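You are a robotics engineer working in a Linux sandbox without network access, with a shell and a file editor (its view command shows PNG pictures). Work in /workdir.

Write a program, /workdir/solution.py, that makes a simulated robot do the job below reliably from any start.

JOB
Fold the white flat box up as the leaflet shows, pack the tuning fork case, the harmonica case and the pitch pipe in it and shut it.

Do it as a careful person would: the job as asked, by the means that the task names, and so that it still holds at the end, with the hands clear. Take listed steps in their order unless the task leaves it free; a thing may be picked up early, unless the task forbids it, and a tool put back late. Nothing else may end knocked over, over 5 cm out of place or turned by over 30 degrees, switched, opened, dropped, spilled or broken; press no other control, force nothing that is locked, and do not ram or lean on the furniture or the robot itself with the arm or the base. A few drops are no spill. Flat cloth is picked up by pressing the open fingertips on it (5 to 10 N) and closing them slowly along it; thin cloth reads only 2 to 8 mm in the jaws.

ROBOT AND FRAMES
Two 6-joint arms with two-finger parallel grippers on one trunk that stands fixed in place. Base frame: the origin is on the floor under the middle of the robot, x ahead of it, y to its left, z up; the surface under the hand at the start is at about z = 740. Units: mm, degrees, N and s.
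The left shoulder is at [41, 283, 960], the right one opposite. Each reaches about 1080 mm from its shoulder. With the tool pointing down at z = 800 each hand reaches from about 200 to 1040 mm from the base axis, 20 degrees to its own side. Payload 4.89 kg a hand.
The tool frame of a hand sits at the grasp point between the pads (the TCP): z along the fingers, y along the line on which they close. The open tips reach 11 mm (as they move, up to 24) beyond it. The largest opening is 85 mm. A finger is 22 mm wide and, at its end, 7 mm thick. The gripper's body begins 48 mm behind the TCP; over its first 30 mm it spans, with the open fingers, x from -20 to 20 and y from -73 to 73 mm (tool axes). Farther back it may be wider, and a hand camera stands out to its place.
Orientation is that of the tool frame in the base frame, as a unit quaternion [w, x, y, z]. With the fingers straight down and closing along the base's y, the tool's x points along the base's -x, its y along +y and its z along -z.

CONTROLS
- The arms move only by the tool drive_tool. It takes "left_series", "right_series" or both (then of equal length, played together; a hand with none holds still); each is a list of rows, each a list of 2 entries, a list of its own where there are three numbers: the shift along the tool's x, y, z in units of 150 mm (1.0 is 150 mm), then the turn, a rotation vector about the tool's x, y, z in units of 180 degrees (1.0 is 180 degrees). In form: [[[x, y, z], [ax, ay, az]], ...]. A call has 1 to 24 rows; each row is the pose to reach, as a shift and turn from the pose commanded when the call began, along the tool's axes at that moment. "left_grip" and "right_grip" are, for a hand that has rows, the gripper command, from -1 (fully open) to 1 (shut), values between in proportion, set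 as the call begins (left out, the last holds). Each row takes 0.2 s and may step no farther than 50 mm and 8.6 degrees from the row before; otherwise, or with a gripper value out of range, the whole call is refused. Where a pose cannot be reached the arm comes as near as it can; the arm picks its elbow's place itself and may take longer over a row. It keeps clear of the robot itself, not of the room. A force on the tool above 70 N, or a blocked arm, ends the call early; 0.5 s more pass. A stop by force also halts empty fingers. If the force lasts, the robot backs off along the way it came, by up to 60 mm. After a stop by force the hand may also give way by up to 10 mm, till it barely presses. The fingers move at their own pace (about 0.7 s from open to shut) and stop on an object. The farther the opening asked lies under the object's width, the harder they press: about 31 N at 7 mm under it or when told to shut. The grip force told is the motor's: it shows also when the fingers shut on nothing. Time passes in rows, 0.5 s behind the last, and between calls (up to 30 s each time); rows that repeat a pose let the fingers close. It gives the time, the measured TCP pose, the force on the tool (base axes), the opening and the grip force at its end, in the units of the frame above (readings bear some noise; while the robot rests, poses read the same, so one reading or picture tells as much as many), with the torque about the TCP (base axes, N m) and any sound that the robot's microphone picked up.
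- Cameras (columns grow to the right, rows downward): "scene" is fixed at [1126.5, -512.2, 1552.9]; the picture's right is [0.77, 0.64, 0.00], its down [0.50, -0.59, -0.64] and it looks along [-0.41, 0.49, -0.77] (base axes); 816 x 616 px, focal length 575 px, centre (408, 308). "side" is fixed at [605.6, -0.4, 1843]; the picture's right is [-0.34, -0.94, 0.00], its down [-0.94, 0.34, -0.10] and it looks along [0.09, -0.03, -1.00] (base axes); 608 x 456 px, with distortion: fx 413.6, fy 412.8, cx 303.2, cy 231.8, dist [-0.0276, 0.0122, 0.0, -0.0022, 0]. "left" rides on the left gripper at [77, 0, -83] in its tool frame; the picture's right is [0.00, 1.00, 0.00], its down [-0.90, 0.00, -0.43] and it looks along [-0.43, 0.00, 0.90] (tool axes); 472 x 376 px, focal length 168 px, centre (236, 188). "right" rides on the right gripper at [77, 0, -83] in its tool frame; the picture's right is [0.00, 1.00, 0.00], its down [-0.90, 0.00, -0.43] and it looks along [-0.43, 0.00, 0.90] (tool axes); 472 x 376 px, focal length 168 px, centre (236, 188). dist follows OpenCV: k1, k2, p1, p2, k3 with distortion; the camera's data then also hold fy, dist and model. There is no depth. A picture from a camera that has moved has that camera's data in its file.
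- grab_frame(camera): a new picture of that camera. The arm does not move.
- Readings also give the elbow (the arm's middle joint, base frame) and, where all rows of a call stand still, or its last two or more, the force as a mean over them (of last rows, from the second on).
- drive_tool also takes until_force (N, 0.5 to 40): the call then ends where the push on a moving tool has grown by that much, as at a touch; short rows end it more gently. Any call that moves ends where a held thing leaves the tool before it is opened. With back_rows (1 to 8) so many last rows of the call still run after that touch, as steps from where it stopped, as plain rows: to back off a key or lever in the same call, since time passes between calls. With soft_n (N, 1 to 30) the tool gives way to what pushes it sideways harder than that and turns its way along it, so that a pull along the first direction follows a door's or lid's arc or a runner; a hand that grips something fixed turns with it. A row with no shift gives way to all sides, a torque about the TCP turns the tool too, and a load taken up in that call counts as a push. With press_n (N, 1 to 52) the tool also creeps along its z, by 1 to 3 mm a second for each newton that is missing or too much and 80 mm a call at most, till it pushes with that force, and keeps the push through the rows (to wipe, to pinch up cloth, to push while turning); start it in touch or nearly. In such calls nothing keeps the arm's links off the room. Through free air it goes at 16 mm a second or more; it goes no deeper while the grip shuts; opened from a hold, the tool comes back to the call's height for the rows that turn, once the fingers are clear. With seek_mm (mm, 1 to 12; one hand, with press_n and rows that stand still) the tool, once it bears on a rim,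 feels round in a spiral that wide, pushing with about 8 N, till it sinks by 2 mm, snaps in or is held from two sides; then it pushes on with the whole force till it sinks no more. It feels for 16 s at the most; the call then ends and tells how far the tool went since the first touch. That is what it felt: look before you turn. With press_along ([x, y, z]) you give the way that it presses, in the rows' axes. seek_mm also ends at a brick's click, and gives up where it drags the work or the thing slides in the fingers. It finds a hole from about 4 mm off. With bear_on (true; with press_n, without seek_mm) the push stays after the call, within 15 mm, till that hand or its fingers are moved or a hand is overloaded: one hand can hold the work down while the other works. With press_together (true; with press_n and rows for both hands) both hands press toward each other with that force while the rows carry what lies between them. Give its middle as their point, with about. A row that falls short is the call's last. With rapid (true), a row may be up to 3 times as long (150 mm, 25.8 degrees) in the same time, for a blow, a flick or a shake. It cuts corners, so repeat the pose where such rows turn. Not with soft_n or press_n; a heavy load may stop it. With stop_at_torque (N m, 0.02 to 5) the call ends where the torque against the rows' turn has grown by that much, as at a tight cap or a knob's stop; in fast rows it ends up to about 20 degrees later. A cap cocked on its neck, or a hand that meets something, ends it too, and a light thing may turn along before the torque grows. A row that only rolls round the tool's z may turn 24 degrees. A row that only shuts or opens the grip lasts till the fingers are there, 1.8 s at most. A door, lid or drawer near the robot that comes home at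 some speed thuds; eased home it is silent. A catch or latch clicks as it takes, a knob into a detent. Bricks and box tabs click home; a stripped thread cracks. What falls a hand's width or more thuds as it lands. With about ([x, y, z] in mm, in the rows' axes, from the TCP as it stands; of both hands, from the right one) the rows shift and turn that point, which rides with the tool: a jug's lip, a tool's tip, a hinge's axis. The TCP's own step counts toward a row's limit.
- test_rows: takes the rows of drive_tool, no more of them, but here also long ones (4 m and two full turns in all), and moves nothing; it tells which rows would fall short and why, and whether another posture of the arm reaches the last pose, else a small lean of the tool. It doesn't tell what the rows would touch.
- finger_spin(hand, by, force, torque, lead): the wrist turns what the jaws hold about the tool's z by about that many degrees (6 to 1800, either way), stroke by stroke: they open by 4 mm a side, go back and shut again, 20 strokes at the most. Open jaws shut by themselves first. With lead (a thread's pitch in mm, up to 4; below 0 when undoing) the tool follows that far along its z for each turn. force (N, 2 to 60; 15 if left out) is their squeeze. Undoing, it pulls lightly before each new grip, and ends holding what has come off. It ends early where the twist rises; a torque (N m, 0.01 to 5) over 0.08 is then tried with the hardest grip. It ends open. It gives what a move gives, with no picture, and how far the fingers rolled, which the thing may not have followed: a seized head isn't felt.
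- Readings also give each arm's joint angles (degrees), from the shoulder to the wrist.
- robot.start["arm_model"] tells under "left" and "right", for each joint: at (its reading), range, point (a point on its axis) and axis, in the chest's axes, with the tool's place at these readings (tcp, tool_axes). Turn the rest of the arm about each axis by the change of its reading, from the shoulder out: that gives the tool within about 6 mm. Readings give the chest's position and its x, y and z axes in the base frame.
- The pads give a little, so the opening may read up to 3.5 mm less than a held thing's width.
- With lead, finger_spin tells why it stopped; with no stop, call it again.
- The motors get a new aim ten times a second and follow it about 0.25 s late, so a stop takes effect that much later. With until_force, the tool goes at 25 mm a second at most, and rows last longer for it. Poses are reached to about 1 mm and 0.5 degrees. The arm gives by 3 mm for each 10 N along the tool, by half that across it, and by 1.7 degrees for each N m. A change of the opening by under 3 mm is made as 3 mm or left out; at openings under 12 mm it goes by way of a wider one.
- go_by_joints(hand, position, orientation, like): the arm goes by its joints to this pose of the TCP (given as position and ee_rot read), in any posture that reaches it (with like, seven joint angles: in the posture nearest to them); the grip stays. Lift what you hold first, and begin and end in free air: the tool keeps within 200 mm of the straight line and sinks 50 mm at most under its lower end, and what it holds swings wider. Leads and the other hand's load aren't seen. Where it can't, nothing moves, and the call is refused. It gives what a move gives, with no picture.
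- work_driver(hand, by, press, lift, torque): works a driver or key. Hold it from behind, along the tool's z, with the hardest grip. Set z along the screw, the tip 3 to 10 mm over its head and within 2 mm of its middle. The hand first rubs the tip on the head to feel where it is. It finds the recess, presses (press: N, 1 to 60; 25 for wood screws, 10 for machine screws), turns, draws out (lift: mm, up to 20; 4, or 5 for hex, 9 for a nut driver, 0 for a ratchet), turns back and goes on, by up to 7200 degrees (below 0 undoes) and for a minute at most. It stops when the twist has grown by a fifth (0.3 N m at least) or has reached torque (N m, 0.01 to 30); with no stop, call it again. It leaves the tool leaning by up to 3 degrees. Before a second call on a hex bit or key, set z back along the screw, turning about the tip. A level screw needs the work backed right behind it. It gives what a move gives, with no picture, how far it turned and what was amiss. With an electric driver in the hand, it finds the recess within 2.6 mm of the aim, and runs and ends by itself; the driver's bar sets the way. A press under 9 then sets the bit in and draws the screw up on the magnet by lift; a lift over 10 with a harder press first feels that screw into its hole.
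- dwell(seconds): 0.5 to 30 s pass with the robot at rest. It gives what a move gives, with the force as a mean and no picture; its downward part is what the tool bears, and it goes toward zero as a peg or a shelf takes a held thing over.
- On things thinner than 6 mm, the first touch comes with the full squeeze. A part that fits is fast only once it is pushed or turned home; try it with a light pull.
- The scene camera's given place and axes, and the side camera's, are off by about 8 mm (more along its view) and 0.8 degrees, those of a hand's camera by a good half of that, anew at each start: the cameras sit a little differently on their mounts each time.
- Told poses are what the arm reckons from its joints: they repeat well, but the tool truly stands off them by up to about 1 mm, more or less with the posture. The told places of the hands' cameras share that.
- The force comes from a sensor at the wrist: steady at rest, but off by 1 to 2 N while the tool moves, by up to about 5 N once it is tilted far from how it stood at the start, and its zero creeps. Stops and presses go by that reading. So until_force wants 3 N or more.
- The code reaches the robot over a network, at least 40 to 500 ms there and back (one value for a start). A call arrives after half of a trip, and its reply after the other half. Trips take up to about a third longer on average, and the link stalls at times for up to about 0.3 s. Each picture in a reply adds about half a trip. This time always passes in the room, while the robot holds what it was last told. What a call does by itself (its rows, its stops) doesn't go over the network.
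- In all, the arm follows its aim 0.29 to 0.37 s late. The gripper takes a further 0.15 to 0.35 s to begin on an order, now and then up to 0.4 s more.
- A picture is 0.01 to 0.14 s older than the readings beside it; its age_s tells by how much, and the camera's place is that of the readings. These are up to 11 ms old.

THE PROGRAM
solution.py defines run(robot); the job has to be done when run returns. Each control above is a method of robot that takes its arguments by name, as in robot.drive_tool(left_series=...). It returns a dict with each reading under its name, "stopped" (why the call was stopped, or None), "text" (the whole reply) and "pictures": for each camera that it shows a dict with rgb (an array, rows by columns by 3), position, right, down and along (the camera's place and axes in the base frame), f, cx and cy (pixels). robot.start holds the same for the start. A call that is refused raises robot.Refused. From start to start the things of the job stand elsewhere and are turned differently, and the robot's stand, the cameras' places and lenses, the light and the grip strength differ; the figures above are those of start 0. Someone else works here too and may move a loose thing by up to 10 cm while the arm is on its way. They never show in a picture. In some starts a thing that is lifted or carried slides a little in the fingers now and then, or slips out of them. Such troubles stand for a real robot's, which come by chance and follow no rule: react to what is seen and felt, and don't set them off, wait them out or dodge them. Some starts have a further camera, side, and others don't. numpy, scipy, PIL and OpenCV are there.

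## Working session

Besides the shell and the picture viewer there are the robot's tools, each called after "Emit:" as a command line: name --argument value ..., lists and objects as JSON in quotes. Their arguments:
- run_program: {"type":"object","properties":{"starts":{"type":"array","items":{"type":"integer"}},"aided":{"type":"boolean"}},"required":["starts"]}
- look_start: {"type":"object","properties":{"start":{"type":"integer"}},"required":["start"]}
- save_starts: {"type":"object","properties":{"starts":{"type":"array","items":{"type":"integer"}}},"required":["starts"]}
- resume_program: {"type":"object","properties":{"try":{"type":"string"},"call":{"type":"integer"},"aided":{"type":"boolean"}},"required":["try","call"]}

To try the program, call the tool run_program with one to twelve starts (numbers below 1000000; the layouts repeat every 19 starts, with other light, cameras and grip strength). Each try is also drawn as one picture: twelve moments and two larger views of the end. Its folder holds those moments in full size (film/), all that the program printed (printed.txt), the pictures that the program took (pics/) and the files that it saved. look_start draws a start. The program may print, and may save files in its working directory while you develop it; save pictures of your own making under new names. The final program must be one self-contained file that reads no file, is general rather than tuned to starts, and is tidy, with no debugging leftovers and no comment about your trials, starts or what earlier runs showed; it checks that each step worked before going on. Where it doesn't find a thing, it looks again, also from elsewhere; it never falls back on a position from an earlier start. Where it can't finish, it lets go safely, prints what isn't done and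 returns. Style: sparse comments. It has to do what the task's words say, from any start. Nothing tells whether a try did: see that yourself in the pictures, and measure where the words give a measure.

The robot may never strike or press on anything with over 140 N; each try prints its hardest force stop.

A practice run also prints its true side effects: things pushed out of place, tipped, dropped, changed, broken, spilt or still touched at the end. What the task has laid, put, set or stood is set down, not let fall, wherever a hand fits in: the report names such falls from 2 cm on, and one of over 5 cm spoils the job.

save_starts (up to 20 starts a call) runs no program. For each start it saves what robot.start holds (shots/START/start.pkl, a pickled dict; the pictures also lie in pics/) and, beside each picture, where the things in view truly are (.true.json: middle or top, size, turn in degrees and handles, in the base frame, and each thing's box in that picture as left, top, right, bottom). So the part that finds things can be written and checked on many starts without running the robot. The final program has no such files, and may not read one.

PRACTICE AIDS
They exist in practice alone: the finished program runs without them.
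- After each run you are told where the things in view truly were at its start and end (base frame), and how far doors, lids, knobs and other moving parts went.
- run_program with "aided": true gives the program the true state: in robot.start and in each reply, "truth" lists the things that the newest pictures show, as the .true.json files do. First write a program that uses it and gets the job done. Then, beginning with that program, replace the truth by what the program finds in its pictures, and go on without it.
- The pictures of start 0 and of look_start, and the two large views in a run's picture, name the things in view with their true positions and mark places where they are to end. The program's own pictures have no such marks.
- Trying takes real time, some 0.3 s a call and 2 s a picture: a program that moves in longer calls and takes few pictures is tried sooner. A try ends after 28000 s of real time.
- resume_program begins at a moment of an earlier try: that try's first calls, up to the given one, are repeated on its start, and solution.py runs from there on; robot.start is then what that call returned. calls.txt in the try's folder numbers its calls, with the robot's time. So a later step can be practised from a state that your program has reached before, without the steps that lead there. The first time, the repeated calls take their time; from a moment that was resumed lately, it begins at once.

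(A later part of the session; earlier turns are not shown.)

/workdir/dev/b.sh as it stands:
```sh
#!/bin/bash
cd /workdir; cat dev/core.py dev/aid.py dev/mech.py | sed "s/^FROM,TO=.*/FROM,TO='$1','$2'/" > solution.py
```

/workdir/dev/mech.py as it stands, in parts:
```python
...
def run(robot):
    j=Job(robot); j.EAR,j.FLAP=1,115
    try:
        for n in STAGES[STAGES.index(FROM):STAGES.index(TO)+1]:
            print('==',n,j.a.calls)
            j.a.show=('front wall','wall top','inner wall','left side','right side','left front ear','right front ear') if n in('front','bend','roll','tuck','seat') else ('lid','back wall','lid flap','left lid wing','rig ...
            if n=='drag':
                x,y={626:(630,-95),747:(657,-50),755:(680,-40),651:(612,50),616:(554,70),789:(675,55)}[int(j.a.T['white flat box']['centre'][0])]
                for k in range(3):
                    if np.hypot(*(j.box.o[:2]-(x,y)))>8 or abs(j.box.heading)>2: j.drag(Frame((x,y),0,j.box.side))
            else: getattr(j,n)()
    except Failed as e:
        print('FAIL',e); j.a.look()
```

Emit:
resume_program --try "029_start2" --call 185 --aided true

```text
start 2: the program ran to its end; ended at 444 s after 25 calls; force stops 0; side effects: none; picture: runs/030_start2/film.png
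truly, at the start (base frame, mm): white flat box middle [616.0, 74.0, 741.0], turned 179.0 degrees; tuning fork case middle [705.0, 345.0, 750.0], turned 167.0 degrees; white flat box inside top [616.0, 72.0, 743.0], turned 179.0 degrees; harmonica case middle [853.0, -453.0, 752.0], turned 176.0 degrees; pitch pipe middle [597.0, -407.0, 749.0], turned 2.0 degrees; white flat box lid flap middle [611.0, -229.0, 741.0], turned to 0.0 degrees (shut 90.0, open 0.0); white flat box lid middle [613.0, -133.0, 741.0], turned to 0.0 degrees (shut 90.0, open 0.0); white flat box left lid wing middle [723.0, -138.0, 741.0], turned to 0.0 degrees (shut 90.0, open 0.0); white flat box inner wall middle [618.0, 234.0, 741.0], turned to 0.0 degrees (shut 90.0, open 0.0); white flat box wall top middle [618.0, 207.0, 741.0], turned to -0.0 degrees (shut 90.0, open 0.0); white flat box right lid wing middle [502.0, -134.0, 741.0], turned to 0.0 degrees (shut 90.0, open 0.0); white flat box front wall middle [618.0, 179.0, 741.0], turned to -0.0 degrees (shut 90.0, open 0.0); white flat box left front ear middle [738.0, 179.0, 741.0], turned to -0.0 degrees (shut 90.0, open 0.0); white flat box back wall middle [614.0, -32.0, 741.0], turned to -0.0 degrees (shut 90.0, open 0.0); white flat box left back ear middle [735.0, -34.0, 741.0], turned to 0.0 degrees (shut 90.0, open 0.0); white flat box right front ear middle [497.0, 183.0, 741.0], turned to -0.0 degrees (shut 90.0, open 0.0)
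truly, at the end (base frame, mm): white flat box middle [565.0, 71.0, 742.0], turned -180.0 degrees; tuning fork case middle [552.0, 18.0, 753.0], turned -180.0 degrees; white flat box inside top [565.0, 69.0, 743.0], turned -180.0 degrees; harmonica case middle [535.0, 94.0, 755.0], turned -179.0 degrees; pitch pipe middle [620.0, 69.0, 752.0], turned 28.0 degrees; white flat box wall top middle [565.0, 149.0, 789.0], turned to 95.0 degrees (shut 90.0, open 0.0); white flat box front wall middle [565.0, 153.0, 766.0], turned to 89.4 degrees (shut 90.0, open 0.0); white flat box inner wall middle [565.0, 145.0, 765.0], turned to 84.1 degrees (shut 90.0, open 0.0); white flat box lid middle [566.0, -41.0, 853.0], turned to 44.5 degrees (shut 90.0, open 0.0); white flat box lid flap middle [566.0, -22.0, 940.0], turned to 58.0 degrees (shut 90.0, open 0.0); white flat box left lid wing middle [657.0, -22.0, 856.0], turned to 90.7 degrees (shut 90.0, open 0.0); white flat box left side middle [662.0, 71.0, 766.0], turned to 89.9 degrees (shut 90.0, open 0.0); white flat box right lid wing middle [474.0, -23.0, 856.0], turned to 90.7 degrees (shut 90.0, open 0.0); white flat box right side middle [469.0, 70.0, 766.0], turned to 90.1 degrees (shut 90.0, open 0.0); white flat box back wall middle [566.0, -27.0, 759.0], turned to 47.1 degrees (shut 90.0, open 0.0); white flat box left back ear middle [635.0, -7.0, 765.0], turned to 89.1 degrees (shut 90.0, open 0.0)
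truly, parts that move: white flat box lid flap turns from 90 (shut) to 0 (open) degrees: 0 at the start, 0 to 113.8 on the way, 58 at the end; white flat box lid turns from 90 (shut) to 0 (open) degrees: 0 at the start, -1 to 79.8 on the way, 44.5 at the end; white flat box left lid wing turns from 90 (shut) to 0 (open) degrees: 0 at the start, 0 to 172 on the way, 90.7 at the end; white flat box inner wall turns from 90 (shut) to 0 (open) degrees: 0 at the start, -0.7 to 108.5 on the way, 84.1 at the end; white flat box wall top turns from 90 (shut) to 0 (open) degrees: -0 at the start, -0 to 98.5 on the way, 95 at the end; white flat box right lid wing turns from 90 (shut) to 0 (open) degrees: 0 at the start, 0 to 172 on the way, 90.7 at the end; white flat box front wall turns from 90 (shut) to 0 (open) degrees: -0 at the start, -0 to 91 on the way, 89.4 at the end; white flat box left front ear turns from 90 (shut) to 0 (open) degrees: -0 at the start, -74.7 to 145.6 on the way, 89.6 at the end
== shut 0
pushed    #3 t410 l[  0.2 -80.2  94.7] F[-0.7 -4.5  1.4] r[-0.4 54.9 66.4] F[0.6 3.6 0.4] | bw=86 lbe=89 llw~92 lid=77 lf=86 rbe=89 rlw=91 d[1. 4.] 0.0
79        #5 t412 l[  0.5 -84.1  83.5] F[ 0.5 -5.7  5.9] r[ 0.9 52.9 63. ] F[-3.1 10.6 14.4] | bw=88 lbe=89 llw=91 lid=77 lf=89 rbe=89 rlw~91 d[1. 4.] 0.0
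in        #7 t415 l[  -0.6 -106.7  114.3] F[0.4 0.  0.1] r[ 0.9 51.7 62.9] F[-2.1  6.1 14. ] | bw=90 lbe=90 llw=91 lid=75 lf=91 rbe=90 rlw=91 d[1. 4.] 0.0
home      #10 t418 l[  1.  -65.6 112.7] F[ 0.2 -0.7  4.8] r[ 1.8 53.6 62.5] F[-0.1  2.1  2. ] | bw=86 lbe=89 llw=91 lid=79 lf=86 rbe=89 rlw=91 d[1. 3.] 0.0
pressed   #12 t421 l[  1.3 -65.3 111.1] F[-4.9 -4.6 24.9] r[ 1.5 53.9 62.5] F[0.9 2.  1.9] | bw=86 lbe=89 llw=91 lid=80 lf=86 rbe=89 rlw=91 d[1. 3.] 0.0
F off     #14 t423 r[ 1.4 53.6 61.8] F[-0.2  0.6  1. ] | bw=86 lbe=89 llw=91 lid=80 lf=58 rbe=89 rlw=91 d[1. 3.] 0.0
free      #16 t426 r[  1.7  68.8 132. ] F[0.1 0.2 0. ] | bw=86 lbe=89 llw~91 lid=78 lf=58 rbe=89 rlw=91 d[1. 3.] 0.0
later     #22 t435 | bw=47 lbe=89 llw=91 lid=44 lf=58 rbe~89 rlw=91 d[1. 3.] 0.0
later     #23 t443 | bw=47 lbe=89 llw=91 lid=44 lf=58 rbe~89 rlw=91 d[1. 3.] 0.0
```

```bash
cd /workdir; sed -i "s/^    j=Job(robot); j.EAR,j.FLAP=1,115/    j=Job(robot); j.EAR,j.FLAP=1,115\n    if FROM=='shut': j.box=Frame(j.box.at(0,3.6),j.box.heading,j.box.side)/" dev/mech.py; dev/b.sh shut shut; tail -18 solution.py | head -5
```

```text
            s.a.last=a.robot.dwell(seconds=5); a.look('scene'); a.angle('lid'); a.angle('back wall'); s.st('later')

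STAGES='drag sides ears front roll tuck seat wings pack raise_lid turn_lid shut'.split()
FROM,TO='shut','shut'
def run(robot):
```

Emit:
resume_program --try "029_start2" --call 185 --aided true

```text
start 2: the program ran to its end; ended at 445 s after 21 calls; force stops 0; side effects: none; picture: runs/031_start2/film.png
truly, at the start (base frame, mm): white flat box middle [616.0, 74.0, 741.0], turned 179.0 degrees; tuning fork case middle [705.0, 345.0, 750.0], turned 167.0 degrees; white flat box inside top [616.0, 72.0, 743.0], turned 179.0 degrees; harmonica case middle [853.0, -453.0, 752.0], turned 176.0 degrees; pitch pipe middle [597.0, -407.0, 749.0], turned 2.0 degrees; white flat box lid flap middle [611.0, -229.0, 741.0], turned to 0.0 degrees (shut 90.0, open 0.0); white flat box lid middle [613.0, -133.0, 741.0], turned to 0.0 degrees (shut 90.0, open 0.0); white flat box left lid wing middle [723.0, -138.0, 741.0], turned to 0.0 degrees (shut 90.0, open 0.0); white flat box inner wall middle [618.0, 234.0, 741.0], turned to 0.0 degrees (shut 90.0, open 0.0); white flat box wall top middle [618.0, 207.0, 741.0], turned to -0.0 degrees (shut 90.0, open 0.0); white flat box right lid wing middle [502.0, -134.0, 741.0], turned to 0.0 degrees (shut 90.0, open 0.0); white flat box front wall middle [618.0, 179.0, 741.0], turned to -0.0 degrees (shut 90.0, open 0.0); white flat box left front ear middle [738.0, 179.0, 741.0], turned to -0.0 degrees (shut 90.0, open 0.0); white flat box back wall middle [614.0, -32.0, 741.0], turned to -0.0 degrees (shut 90.0, open 0.0); white flat box left back ear middle [735.0, -34.0, 741.0], turned to 0.0 degrees (shut 90.0, open 0.0); white flat box right front ear middle [497.0, 183.0, 741.0], turned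 to -0.0 degrees (shut 90.0, open 0.0)
truly, at the end (base frame, mm): white flat box middle [564.0, 70.0, 741.0], turned -180.0 degrees; white flat box inside top [564.0, 68.0, 743.0], turned -180.0 degrees; white flat box wall top middle [564.0, 149.0, 790.0], turned to 87.0 degrees (shut 90.0, open 0.0); white flat box front wall middle [564.0, 152.0, 766.0], turned to 89.4 degrees (shut 90.0, open 0.0); white flat box inner wall middle [564.0, 145.0, 766.0], turned to 92.1 degrees (shut 90.0, open 0.0); white flat box lid flap middle [564.0, 140.0, 763.0], turned to 84.8 degrees (shut 90.0, open 0.0); white flat box lid middle [564.0, 63.0, 786.0], turned to 94.9 degrees (shut 90.0, open 0.0); white flat box left side middle [661.0, 70.0, 766.0], turned to 89.9 degrees (shut 90.0, open 0.0); white flat box left lid wing middle [656.0, 65.0, 768.0], turned to 90.5 degrees (shut 90.0, open 0.0); white flat box right side middle [468.0, 70.0, 766.0], turned to 90.1 degrees (shut 90.0, open 0.0); white flat box right lid wing middle [473.0, 65.0, 768.0], turned to 90.5 degrees (shut 90.0, open 0.0); white flat box back wall middle [565.0, -13.0, 766.0], turned to 87.5 degrees (shut 90.0, open 0.0)
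truly, parts that move: white flat box lid flap turns from 90 (shut) to 0 (open) degrees: 0 at the start, 0 to 91.6 on the way, 84.8 at the end; white flat box lid turns from 90 (shut) to 0 (open) degrees: 0 at the start, 0 to 95 on the way, 94.9 at the end; white flat box left lid wing turns from 90 (shut) to 0 (open) degrees: 0 at the start, 0 to 91.5 on the way, 90.5 at the end; white flat box inner wall turns from 90 (shut) to 0 (open) degrees: 0 at the start, 0 to 92.1 on the way, 92.1 at the end; white flat box wall top turns from 90 (shut) to 0 (open) degrees: -0 at the start, -0 to 87 on the way, 87 at the end; white flat box right lid wing turns from 90 (shut) to 0 (open) degrees: 0 at the start, 0 to 91.4 on the way, 90.5 at the end; white flat box front wall turns from 90 (shut) to 0 (open) degrees: -0 at the start, -0 to 89.4 on the way, 89.4 at the end; white flat box left front ear turns from 90 (shut) to 0 (open) degrees: -0 at the start, -0 to -0 on the way, -0 at the end
== shut 0
pushed    #3 t410 l[  0.2 -81.2  96.1] F[-0.3 -7.9  2.7] r[-0.3 52.2 66.1] F[-0.2  6.5 -0.1] | bw=86 lbe~89 llw=92 lid=78 lf=90 rbe=89 rlw=91 d[0.  1.4] 0.0
79        #5 t412 l[  0.2 -83.4  82.5] F[ 1.6 -3.4  1.3] r[ 0.2 51.7 58.1] F[-0.7  4.4  3.9] | bw=86 lbe~89 llw=91 lid=82 lf=92 rbe=89 rlw=91 d[0.  2.4] 0.0
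in        #7 t415 l[  -0.1 -106.4  114.3] F[ 0.1  0.2 -0.2] r[-0.2 50.8 57.7] F[1.2 1.4 2.7] | bw=86 lbe~89 llw=91 lid=83 lf=92 rbe=89 rlw=91 d[0.  1.4] 0.0
home      #10 t421 l[  0.3 -64.6  67. ] F[-2.7  0.  11. ] r[-0.5 50.5 57.3] F[0.1 0.5 0.6] | bw=88 lbe~89 llw=90 lid=95 lf=85 rbe=89 rlw=90 d[0.  0.4] 0.0
pressed   #12 t423 l[  0.3 -64.8  66.5] F[-6.3 -0.5 26.2] r[-0.6 50.4 57.4] F[0.1 0.5 0.4] | bw=88 lbe~89 llw=90 lid=95 lf=85 rbe=89 rlw=90 d[0.  0.4] 0.0
F off     #14 t426 r[-0.1 50.3 57. ] F[0.4 0.6 0.6] | bw=88 lbe~89 llw=90 lid=95 lf=85 rbe=89 rlw=90 d[0.  0.4] 0.0
free      #16 t429 r[ -0.2  65.4 127.2] F[0.3 0.7 0.2] | bw=88 lbe~89 llw=90 lid=95 lf=85 rbe=89 rlw=90 d[0.  0.4] 0.0
later     #18 t438 | bw=88 lbe~89 llw=90 lid=95 lf=85 rbe=89 rlw=90 d[0.  0.4] 0.0
later     #19 t444 | bw=88 lbe~89 llw=90 lid=95 lf=85 rbe=89 rlw=90 d[0.  0.4] 0.0
```

```bash
cd /workdir; ls runs/031_start2/film runs/031_start2/pics | head -40
```

```text
runs/031_start2/film:
00_404s.png
01_405s.png
02_405s.png
03_421s.png
04_424s.png
05_426s.png
06_426s.png
07_429s.png
08_439s.png
09_445s.png
10_445s.png
11_445s.png

runs/031_start2/pics:
226_scene.json
226_scene.png
229_left.json
229_left.png
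231_left.json
231_left.png
233_left.json
233_left.png
236_scene.json
236_scene.png
238_scene.json
238_scene.png
240_scene.json
240_scene.png
242_scene.json
242_scene.png
245_scene.json
245_scene.png
247_scene.json
247_scene.png
```

View /workdir/runs/031_start2/film.png

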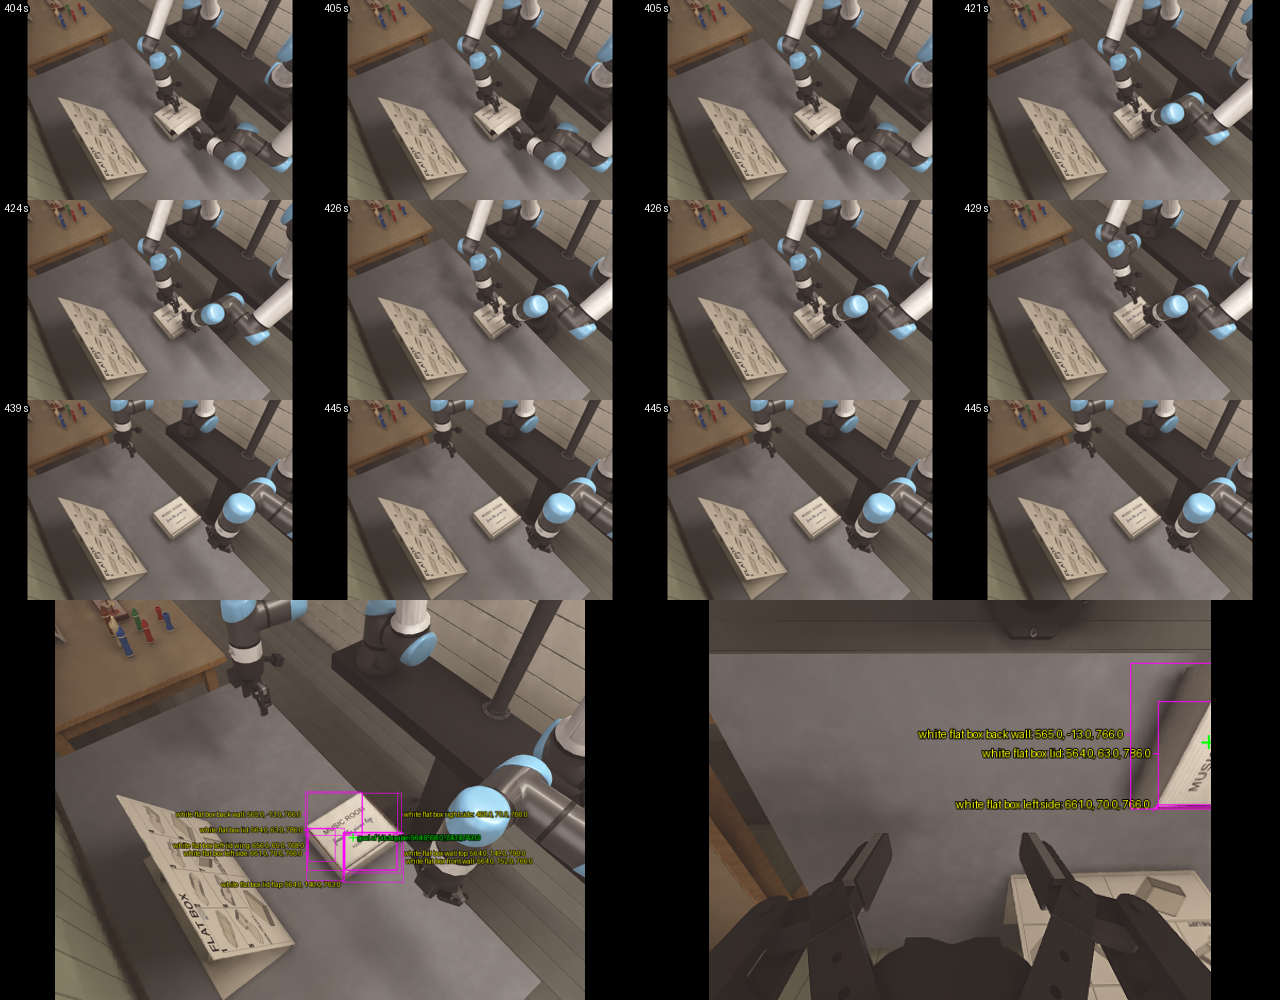

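```bash
cd /workdir; for s in 15 11 13 12 9; do echo "--- $s"; grep -E "^(creased|lifted|top|bend|w[0-9]|seat|tuck|  !|dragged)" runs/029_start$s/printed.txt | sed -E 's/ t[0-9]+ / /; s/  +/ /g' | grep -vE "^top" | cut -c1-135 | sed -E 's/l?r?[bf]e[=~]-?[0-9]+ ?//g' ; done
```

```text
--- 15
dragged #3 r[ -0.3 -44. 27. ] F[ 6.7 0.1 16.9] l[ 19.5 235. 27.3] F[ 3.8 2. 14.1] | d[20.8 0.1] 4.2
dragged #7 r[ 0.5 -44.8 27.2] F[ 8. -0.3 14. ] l[ 17.4 234.5 27.4] F[-0.1 -1.9 12.8] | d[12.2 0.2] 2.9
dragged #11 r[ 0.7 -44.1 27. ] F[ 7.9 0.8 14.1] l[ 16.8 234.9 27.2] F[-3. 0.5 11.5] | d[10. 0.3] 2.6
creased 3.8 #19 r[-154.6 -25.2 29. ] F[0.2 0.2 0.6] | ls=17 d[6.2 0.1] 0.6
lifted #21 r[-135.5 -24.9 53.8] F[-4.2 0.1 -1.9] | ls=46 d[ 6.2 -0.1] 0.6
creased 3.7 #30 r[153.5 -23.4 23.7] F[-0.8 -0.4 2.3] | ls=83 rs=13 d[-2.6 -0.5] -0.3
lifted #32 r[139.2 -24.1 48.1] F[ 4.5 -0.9 -2. ] | ls=83 rs=45 d[-2.6 -0.5] -0.3
w9.2 #49 l[-93.8 44.1 43. ] F[ 4.4 -0.9 -0.4] | ls=89 rs=81 d[-0.2 0.9] 0.0
w9.2 #54 l[94.7 43.7 42.5] F[-2.5 0.5 2.4] | ls=79 rs=90 d[0.8 0.9] 0.0
creased 1.9 #63 r[ -0.7 -193.5 24.9] F[-0.6 0.1 0.5] | iw=3 ls=79 rs=80 wt=10 d[1.7 1.7] -0.3
lifted #65 r[ -1.1 -167.8 76.7] F[-0.6 -2. -0.5] | fw=24 iw=10 ls=79 rs=80 wt=21 d[1.7 1.6] -0.3
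w3.1 #70 r[ 0.1 -134.3 54.9] F[ 0.4 0.2 -0.8] | fw=42 iw=2 ls=76 rs=77 wt=9 d[2.7 0.6] -0.3
bend w3.1 #71 r[ 0.7 -101.8 51.8] F[ 0.8 -0.1 5.4] | fw=36 iw=14 ls=76 rs=77 wt=82 d[2.7 0.2] -0.3
tuck #83 r[ -0.6 -59.9 29.2] F[-1.3 13.6 1.3] | fw=90 iw=107 ls=90 rs=90 wt=70 d[ 2.3 -1.1] -0.8
tuck #84 r[ -0.7 -62.7 29. ] F[-0.2 14.4 0.6] | fw=90 iw=108 ls=90 rs=90 wt=72 d[ 2.3 -1.4] -0.8
tuck #85 r[ -0.7 -63.2 28.9] F[-0.5 21.1 0.6] | fw=90 iw=107 ls=90 rs=90 wt=73 d[ 2.3 -1.8] -0.8
tuck #86 r[ -0.9 -64.2 29.1] F[ 0.1 28.5 0.6] | fw=90 iw=106 ls=90 rs=90 wt=74 d[ 2.3 -2.4] -0.8
 ! #89 ['heard: click, click']
seat #89 r[ 0.4 -73.1 74.7] F[-1.6 -0.5 13.9] | fw=90 iw=93 ls=90 rs=89 wt=86 d[ 2.3 -2.4] -0.8
creased 3.4 #97 l[-141.7 224.9 28.5] F[-0. -0.6 -0.5] | llw=17 d[3.4 1.8] -0.3
lifted #99 l[-126.3 224.6 47.9] F[-4.3 -0.8 -2.6] | llw=45 d[3.4 1.8] -0.3
creased 2.9 #108 l[141.7 224. 24. ] F[-1.6 -1. 1.8] | llw=91 rlw=13 d[-1.8 0. ] 0.4
lifted #110 l[130.5 224. 42.2] F[ 5.5 -1.1 -2.8] | llw=91 rlw=42 d[-1.8 0. ] 0.4
creased 0.3 #119 l[ 0.7 338.1 26.3] F[-0.3 0.1 -0.6] | llw=91 lf=7 rlw=91 d[ 0.6 -0. ] -0.0
lifted #121 l[ 0.8 325.3 46.2] F[-0.8 7.1 -1.6] | llw=91 lf=36 rlw=91 d[ 0.6 -0. ] -0.0
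w9.7 3.1 #159 r[ 0.6 -78.8 42.6] F[0.3 0.3 1. ] l[ 0.9 307. 39.9] F[0.1 0.2 1.2] | llw=91 lf=57 rlw=91 d[-0. 0.] -0.0
--- 11
dragged #3 r[ -1.5 -42.9 27.6] F[ 1.3 3.9 12.6] l[ 15.5 235. 27.7] F[-4.8 -0.5 7.7] | d[-1.1 2.2] 3.2
dragged #7 r[ -1.8 -43.8 27.5] F[ 0.4 -0.2 13.2] l[ 15.8 234.6 27.5] F[-5.5 -0.9 8.4] | d[-0.1 0.6] 2.2
dragged #11 r[ -1.4 -44.1 27.6] F[ 3.4 2.2 12.8] l[ 14.7 234.5 27.4] F[-5.9 -1.3 9.9] | d[0.1 0.6] 1.9
creased 3.0 #19 r[-154.5 -24.8 30.2] F[ 0.5 -0.2 -0.2] | ls=14 d[ 5.6 -0.2] 0.7
lifted #21 r[-136. -24.9 55.2] F[-4.4 0.2 -0.3] | ls=45 d[ 5.6 -0.2] 0.7
creased 3.7 #30 r[153.8 -24.2 24. ] F[ 0.3 -0.8 0.1] | ls=83 rs=12 d[-3. -0.1] -0.5
lifted #32 r[140.4 -24.5 49.3] F[ 4. -0.6 -1.6] | ls=83 rs=43 d[-2.8 -0.1] -0.5
w9.6 #49 l[-94.2 43.9 42.9] F[ 3.2 -0.9 0.2] | ls=89 rs=82 d[-0. 0.2] -0.1
w9.3 #54 l[94.6 43.8 44. ] F[-3.6 -0.8 2.8] | ls=79 rs=89 d[1. 0.2] -0.1
creased 2.1 #63 r[ -0.1 -193.6 25.5] F[-0. -0.6 0.8] | iw=2 ls=79 rs=79 wt=8 d[1.3 2.4] -0.0
lifted #65 r[ -0.5 -169.3 77.1] F[-0.4 -3.1 0.2] | fw=24 iw=9 ls=79 rs=79 wt=18 d[1.8 1.9] -0.0
w2.8 #70 r[ 0.4 -133.6 55.8] F[-1.6 -1. 0.7] | fw=42 iw=2 ls=77 rs=77 wt=8 d[1.9 0.9] -0.2
bend w3.1 #71 r[ 0.3 -101.5 51.2] F[-1.5 -2.2 4.8] | fw=35 iw=14 ls=77 rs=77 wt=84 d[1.9 0.9] -0.2
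tuck #83 r[ -0.1 -60.3 29.3] F[ 1. 13.7 2.3] | fw=90 iw=108 ls=90 rs=90 wt=70 d[ 2.5 -1.1] -0.5
tuck #84 r[ -0.1 -62.5 29. ] F[ 1.4 16.7 2.1] | fw=90 iw=108 ls=90 rs=90 wt=72 d[ 2.5 -1.4] -0.5
tuck #85 r[ -0.2 -63.3 29.2] F[ 1.4 25.2 -0.7] | fw=90 iw=107 ls=90 rs=90 wt=74 d[ 2.5 -2.1] -0.5
tuck #86 r[ -0.4 -64.9 29.1] F[ 0.6 30. -0.8] | fw=90 iw=106 ls=90 rs=90 wt=74 d[ 2.4 -3.8] -0.5
 ! #89 ['heard: click, click']
seat #89 r[ 0.1 -72.4 75. ] F[-5. -0.8 15.7] | fw=90 iw=92 ls=90 rs=90 wt=87 d[ 2.4 -3.4] -0.5
creased 0.3 #97 l[-144.5 224.8 28.9] F[-0.3 0.3 1.1] | llw=14 d[1.4 2.8] -0.3
lifted #99 l[-130.5 225. 48. ] F[-4.9 0.1 -2.1] | llw=43 d[1.4 2.8] -0.3
creased 2.7 #108 l[141. 224. 24.] F[-1. 0.8 3.6] | llw=89 rlw=12 d[-1.2 0. ] 0.4
lifted #110 l[131.2 224.3 42.7] F[ 4.2 -1.1 -2.2] | llw=89 rlw=41 d[-1.4 0. ] 0.2
creased 0.4 #119 l[ -0.4 334.6 25.8] F[-0.6 0.3 0.8] | llw=89 lf=15 rlw=91 d[ 0.6 -0.4] 0.1
lifted #121 l[ -0.3 323. 44.2] F[ 0.2 4.4 -2. ] | llw=89 lf=44 rlw=91 d[ 0.6 -0.4] 0.1
w9.6 2.8 #159 r[ 0.2 -77.7 42.9] F[ 0.5 -2.2 2.4] l[ -0.2 307. 40. ] F[-0.8 -2. 2. ] | llw=89 lf=58 rlw=91 d[0. 0.7] -0.0
--- 13
dragged #3 r[ 0.4 -44.9 27.3] F[ 5.5 -2.8 15.3] l[ 20. 234.2 27. ] F[ 5.2 0.6 15.1] | d[17. -1.3] 3.0
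dragged #7 r[ -0.1 -44.5 27.4] F[ 6.4 -3.4 12.6] l[ 18.1 233.7 26.9] F[ 2.3 -0.9 13.6] | d[ 9.6 -0.6] 2.2
dragged #11 r[ 0.2 -44.6 27.3] F[ 6.1 -2.4 12. ] l[ 17.1 233.9 27. ] F[-1. -0.2 11.9] | d[ 8. -0.6] 2.1
creased 2.8 #19 r[-154.9 -25.3 28.6] F[-0.1 0. 0.1] | ls=14 d[ 6.1 -0.2] 0.6
lifted #21 r[-137.1 -24.9 54.1] F[-3.9 0.4 -2.8] | ls=43 d[ 6.1 -0.2] 0.6
creased 3.6 #30 r[153.8 -24.3 23.7] F[0.2 0.2 3.7] | ls=83 rs=11 d[-2.8 -0.7] -0.5
lifted #32 r[141.2 -24.9 47.6] F[ 4.8 -0.2 -1.8] | ls=83 rs=42 d[-2.6 -0.9] -0.4
w9.2 #49 l[-94.1 44. 42.2] F[2.9 0.3 0.5] | ls=89 rs=81 d[-0.4 0.2] -0.0
w9.5 #54 l[93.6 43. 43.7] F[-4.3 0.8 2.5] | ls=80 rs=89 d[-0. 0.1] 0.0
creased 1.8 #63 r[ -1. -193.6 26.7] F[0. 0.1 0.7] | iw=3 ls=80 rs=79 wt=7 d[1.9 2.6] -0.3
lifted #65 r[ -0.5 -169.5 78.3] F[-1.3 -2.8 -0.8] | fw=24 iw=10 ls=80 rs=79 wt=16 d[2.4 2.1] -0.5
w3.1 #70 r[ -0.4 -133.2 54.8] F[-2.7 -0.7 2.6] | fw=41 ls=76 rs=75 wt=11 d[3. 1.5] -0.1
bend w3.1 #71 r[ 0.1 -101.2 51.2] F[-0.7 -3.8 3.5] | fw=36 iw=14 ls=76 rs=75 wt=82 d[3.2 1.1] -0.3
tuck #83 r[ -0.5 -59.3 31.5] F[ 1.4 15.5 3.2] | fw=90 iw=107 ls=90 rs=90 wt=70 d[ 2.9 -0.5] -0.7
tuck #84 r[ -0.7 -61.5 31.1] F[-0.7 17. 3.6] | fw=90 iw=106 ls=90 rs=90 wt=74 d[ 2.9 -0.5] -0.7
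tuck #85 r[ -0.5 -62.3 31.1] F[ 0.4 23.6 2.1] | fw=90 iw=105 ls=90 rs=90 wt=75 d[ 2.9 -1.2] -0.7
tuck #86 r[ -0.4 -63.2 31.1] F[ 0.9 30.4 0.5] | fw=90 iw=105 ls=90 rs=90 wt=76 d[ 2.9 -1.5] -0.7
 ! #89 ['heard: click, click']
seat #89 r[ -0.4 -73.4 74.6] F[-4.2 -0.9 16. ] | fw=90 iw=93 ls=90 rs=89 wt=86 d[ 3.3 -1.5] -0.5
creased 0.7 #97 l[-148. 225. 26.8] F[0.4 0.5 0.3] | llw=4 d[1.3 1.8] -0.3
lifted #99 l[-127.4 224.5 48.2] F[-0.4 0.2 -0.4] | llw=5 d[1.3 1.8] -0.3
creased 2.5 #108 l[142.2 224.2 23.6] F[-0.8 -0.3 2.1] | llw=5 rlw=12 d[-1.2 0. ] 0.4
lifted #110 l[129.8 224.1 43.3] F[ 5.2 0.3 -2.5] | llw=5 rlw=44 d[-1.2 0. ] 0.4
creased 0.1 #119 l[ -0.6 334.4 26.1] F[ 0.1 -0. 0.3] | llw=5 lf=16 rlw=91 d[ 1. -0.4] 0.0
lifted #121 l[ -1.1 321.5 45.2] F[ 0.6 3.9 -2.2] | llw=5 lf=46 rlw=91 d[ 1. -0.4] 0.0
w9.5 2.8 #159 r[ 1. -79.1 42.6] F[-0.6 0.3 0.2] l[ -0.2 306.8 39.4] F[-0.6 -0.1 -0.3] | llw=5 lf=57 rlw=91 d[-0. -0.5] 0.
--- 12
dragged #3 l[ -0.8 -44.6 27.5] F[ 8.3 -3. 16.2] r[ 14.9 235. 27.5] F[-4.5 0.6 7.2] | d[10.6 -1.1] -7.3
dragged #7 l[ -0.8 -45.1 27.7] F[ 5.1 -1.7 13.5] r[ 15.9 234.8 27.6] F[-4.9 0.7 9.3] | d[ 5. -0.4] -3.5
dragged #11 l[ -1.6 -44.6 27.8] F[ 4.8 -0.4 12.3] r[ 14.9 234.8 27.3] F[-6.2 -0.2 12.4] | d[2.2 0.4] -1.7
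creased 5.1 #19 l[-152.7 -24.6 28.7] F[0.6 0.3 0.5] | rs=17 d[ 6.3 -0.1] -0.7
lifted #21 l[-133.3 -25.1 53.7] F[-4.1 0.2 -1.4] | rs=48 d[ 6.3 -0.1] -0.7
creased 3.1 #30 l[154.9 -23.9 24.2] F[-1.9 -0.4 5.4] | ls=10 rs=83 d[-2.8 -0.9] 0.4
lifted #32 l[141.5 -24.2 47.5] F[ 5. -0.4 -1.7] | ls=41 rs=83 d[-2.6 -0.9] 0.6
w9.5 #49 r[-93.6 42.4 42.7] F[ 4.8 -0.2 0. ] | ls=82 rs=90 d[-0.5 0.3] -0.2
w9.2 #54 r[94. 43.9 42.5] F[-1.9 0.2 0.6] | ls=89 rs=79 d[0.4 0.2] 0.1
creased 3.2 #63 l[ 0.2 -192.6 25.6] F[0.4 0.2 0.9] | iw=2 ls=79 rs=79 wt=9 d[1.1 2.7] -0.0
lifted #65 l[ -0.5 -167.6 77.8] F[ 0.6 -2.3 -0.3] | fw=24 iw=9 ls=79 rs=79 wt=20 d[1.7 2.3] 0.2
w2.8 #70 l[ -0.1 -134. 54.8] F[0.1 0.7 0. ] | fw=40 ls=77 rs=76 wt=12 d[2.1 1.6] -0.0
bend w2.8 #71 l[ 0.4 -101.3 50.8] F[-1.9 -1.1 5.4] | fw=34 iw=14 ls=77 rs=76 wt=84 d[2.1 0.9] -0.0
tuck #83 l[ -0.7 -59.9 29.3] F[-0.5 15.6 2.6] | fw=90 iw=109 ls=90 rs=90 wt=70 d[ 2.4 -0.4] 0.3
tuck #84 l[ -0.8 -61.5 28.9] F[ 1.1 20. -0.5] | fw=90 iw=106 ls=90 rs=90 wt=75 d[ 2.4 -0.8] 0.3
tuck #85 l[ -1.2 -62.5 29. ] F[ 2.3 26.9 -0.8] | fw=90 iw=105 ls=90 rs=90 wt=75 d[ 2. -1.4] 0.5
tuck #86 l[ -1.4 -64.4 28.9] F[ 1.6 31.9 -0.7] | fw=90 iw=105 ls=90 rs=90 wt=76 d[ 1.9 -3.4] 0.5
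 ! #89 ['heard: click, click']
seat #89 l[ -0.2 -72.9 75.3] F[-1.5 0.1 16.2] | fw=90 iw=93 ls=90 rs=90 wt=86 d[ 1.9 -3.1] 0.5
creased 1.3 #97 r[-143.4 225. 29. ] F[ 0.4 -0.4 0.2] | rlw=18 d[2.1 3.5] 0.2
lifted #99 r[-128.6 224.8 47.8] F[-3.7 -0.3 -2.7] | rlw=46 d[2.1 3.5] 0.2
creased 3.3 #108 r[143.1 224.5 24.2] F[-0.3 0.1 1.9] | llw=12 rlw=90 d[-1.8 -0.4] -0.4
lifted #110 r[130. 224.3 43.6] F[ 5.2 -0.5 -3.4] | llw=42 rlw=90 d[-1.8 -0.4] -0.4
creased 0.6 #119 r[ 0.7 334.6 26.8] F[ 0.2 -0. 0. ] | llw=91 lf=14 rlw=90 d[-0. -1.] 0.0
lifted #121 r[ 0.2 322.1 45.1] F[ 0.9 4. -2.4] | llw=91 lf=43 rlw=90 d[ 0.6 -1. ] -0.2
 ! #149 ['stopped in row 9 (right hand): the held thing left the tool; the commanded pose is now the measured one']
w9.5 2.8 #165 l[ -0.5 -77.7 42. ] F[ 0.3 -0.3 1.5] r[ -0.4 306.4 39.1] F[-0.7 1.2 1.4] | llw=90 lf=58 rlw=90 d[-0. 0.7] 0
--- 9
dragged #3 r[ 0.6 -44.3 26.6] F[ 6.9 -1.5 15.1] l[ 20. 234.7 27.9] F[ 6. -0.5 14.4] | d[26.5 -0.9] 5.2
dragged #7 r[ -0.2 -44.4 27. ] F[ 7.1 0.6 12.8] l[ 18.4 234.2 27.8] F[ 2.3 -1.9 12.1] | d[16.2 0.1] 3.7
dragged #11 r[ 0.2 -44.7 26.6] F[ 7.2 1.1 12.9] l[ 17.2 235.2 28. ] F[ 0.8 -0.2 12.2] | d[14.2 -0.1] 3.7
creased 1.8 #19 r[-154.5 -24.4 28.9] F[ 0.1 -0. 0.4] | ls=13 d[ 5.2 -0.2] 0.3
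lifted #21 r[-137.4 -24.6 53.4] F[-3.9 0.9 -1.9] | ls=45 d[ 5.2 -0.2] 0.3
creased 4.1 #30 r[153. -24.1 23. ] F[-1.1 -1.1 1.7] | ls=82 rs=12 d[-2.8 -0. ] -0.4
lifted #32 r[139. -24.1 48.4] F[ 3.1 0.2 -1.7] | ls=82 rs=44 d[-2.8 -0. ] -0.4
w9.2 #49 l[-93.8 43.9 42.7] F[ 4.7 -0.8 0. ] | ls=89 rs=81 d[-0.1 0.3] 0.1
w9.6 #54 l[94.4 42.7 43.6] F[-1.6 0.5 1.7] | ls=78 rs=89 d[0.4 0.4] 0.0
creased 3.4 #63 r[ -0.5 -191.3 26.9] F[0.6 0.1 0.3] | iw=2 ls=78 rs=80 wt=10 d[1.9 3.5] 0.1
lifted #65 r[ -0.6 -165.6 78.3] F[ 0.7 -2.5 -1.1] | fw=23 iw=10 ls=78 rs=80 wt=22 d[2.1 3.3] 0.1
w3.0 #70 r[ -0.4 -133.9 54.8] F[-0.1 1.2 0.3] | fw=40 iw=2 ls=75 rs=75 wt=10 d[2.8 2.4] 0.0
bend w3.0 #71 r[ -0. -102.8 53.8] F[-3.3 -4.9 7.4] | fw=37 iw=57 ls=75 rs=75 wt=39 d[2.7 1.7] 0.0
tuck #86 r[ -0.7 -59.8 28.2] F[-0.1 16.7 -0.1] | fw=91 iw=125 ls=87 rs=87 wt=53 d[2.3 0.1] -0.2
tuck #87 r[ -0.3 -61.1 27.7] F[ 1.1 20.7 0. ] | fw=91 iw=122 ls=88 rs=88 wt=57 d[ 2.4 -0.6] -0.4
tuck #88 r[ -0.8 -61.9 27.7] F[ 1.8 25.7 -0.1] | fw=91 iw=122 ls=88 rs=88 wt=58 d[ 2.3 -0.9] -0.2
tuck #89 r[ -1.6 -63.6 27.6] F[ 1.7 31.5 -0.4] | fw=91 iw=121 ls=88 rs=88 wt=58 d[ 1.8 -3.3] -0.7
seat #92 r[ -0.4 -73.5 43. ] F[0.2 0.2 0.6] | fw=40 iw=69 ls=81 rs=81 wt=29 d[ 2.2 -2.6] -1.0
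seat #93 r[ -0.3 -72.4 26. ] F[-3.5 0.7 22.1] | fw=38 iw=70 ls=81 rs=81 wt=30 d[ 2.6 -2.6] -0.8
seat #94 r[ -0.3 -72.4 25.9] F[-7.4 -0.5 34.9] | fw=38 iw=70 ls=81 rs=81 wt=30 d[ 2.6 -2.6] -0.8
seat #95 r[ -0.2 -72.3 25.9] F[-11.1 -2.3 47. ] | fw=38 iw=70 ls=81 rs=81 wt=30 d[ 2.6 -2.6] -0.8
```

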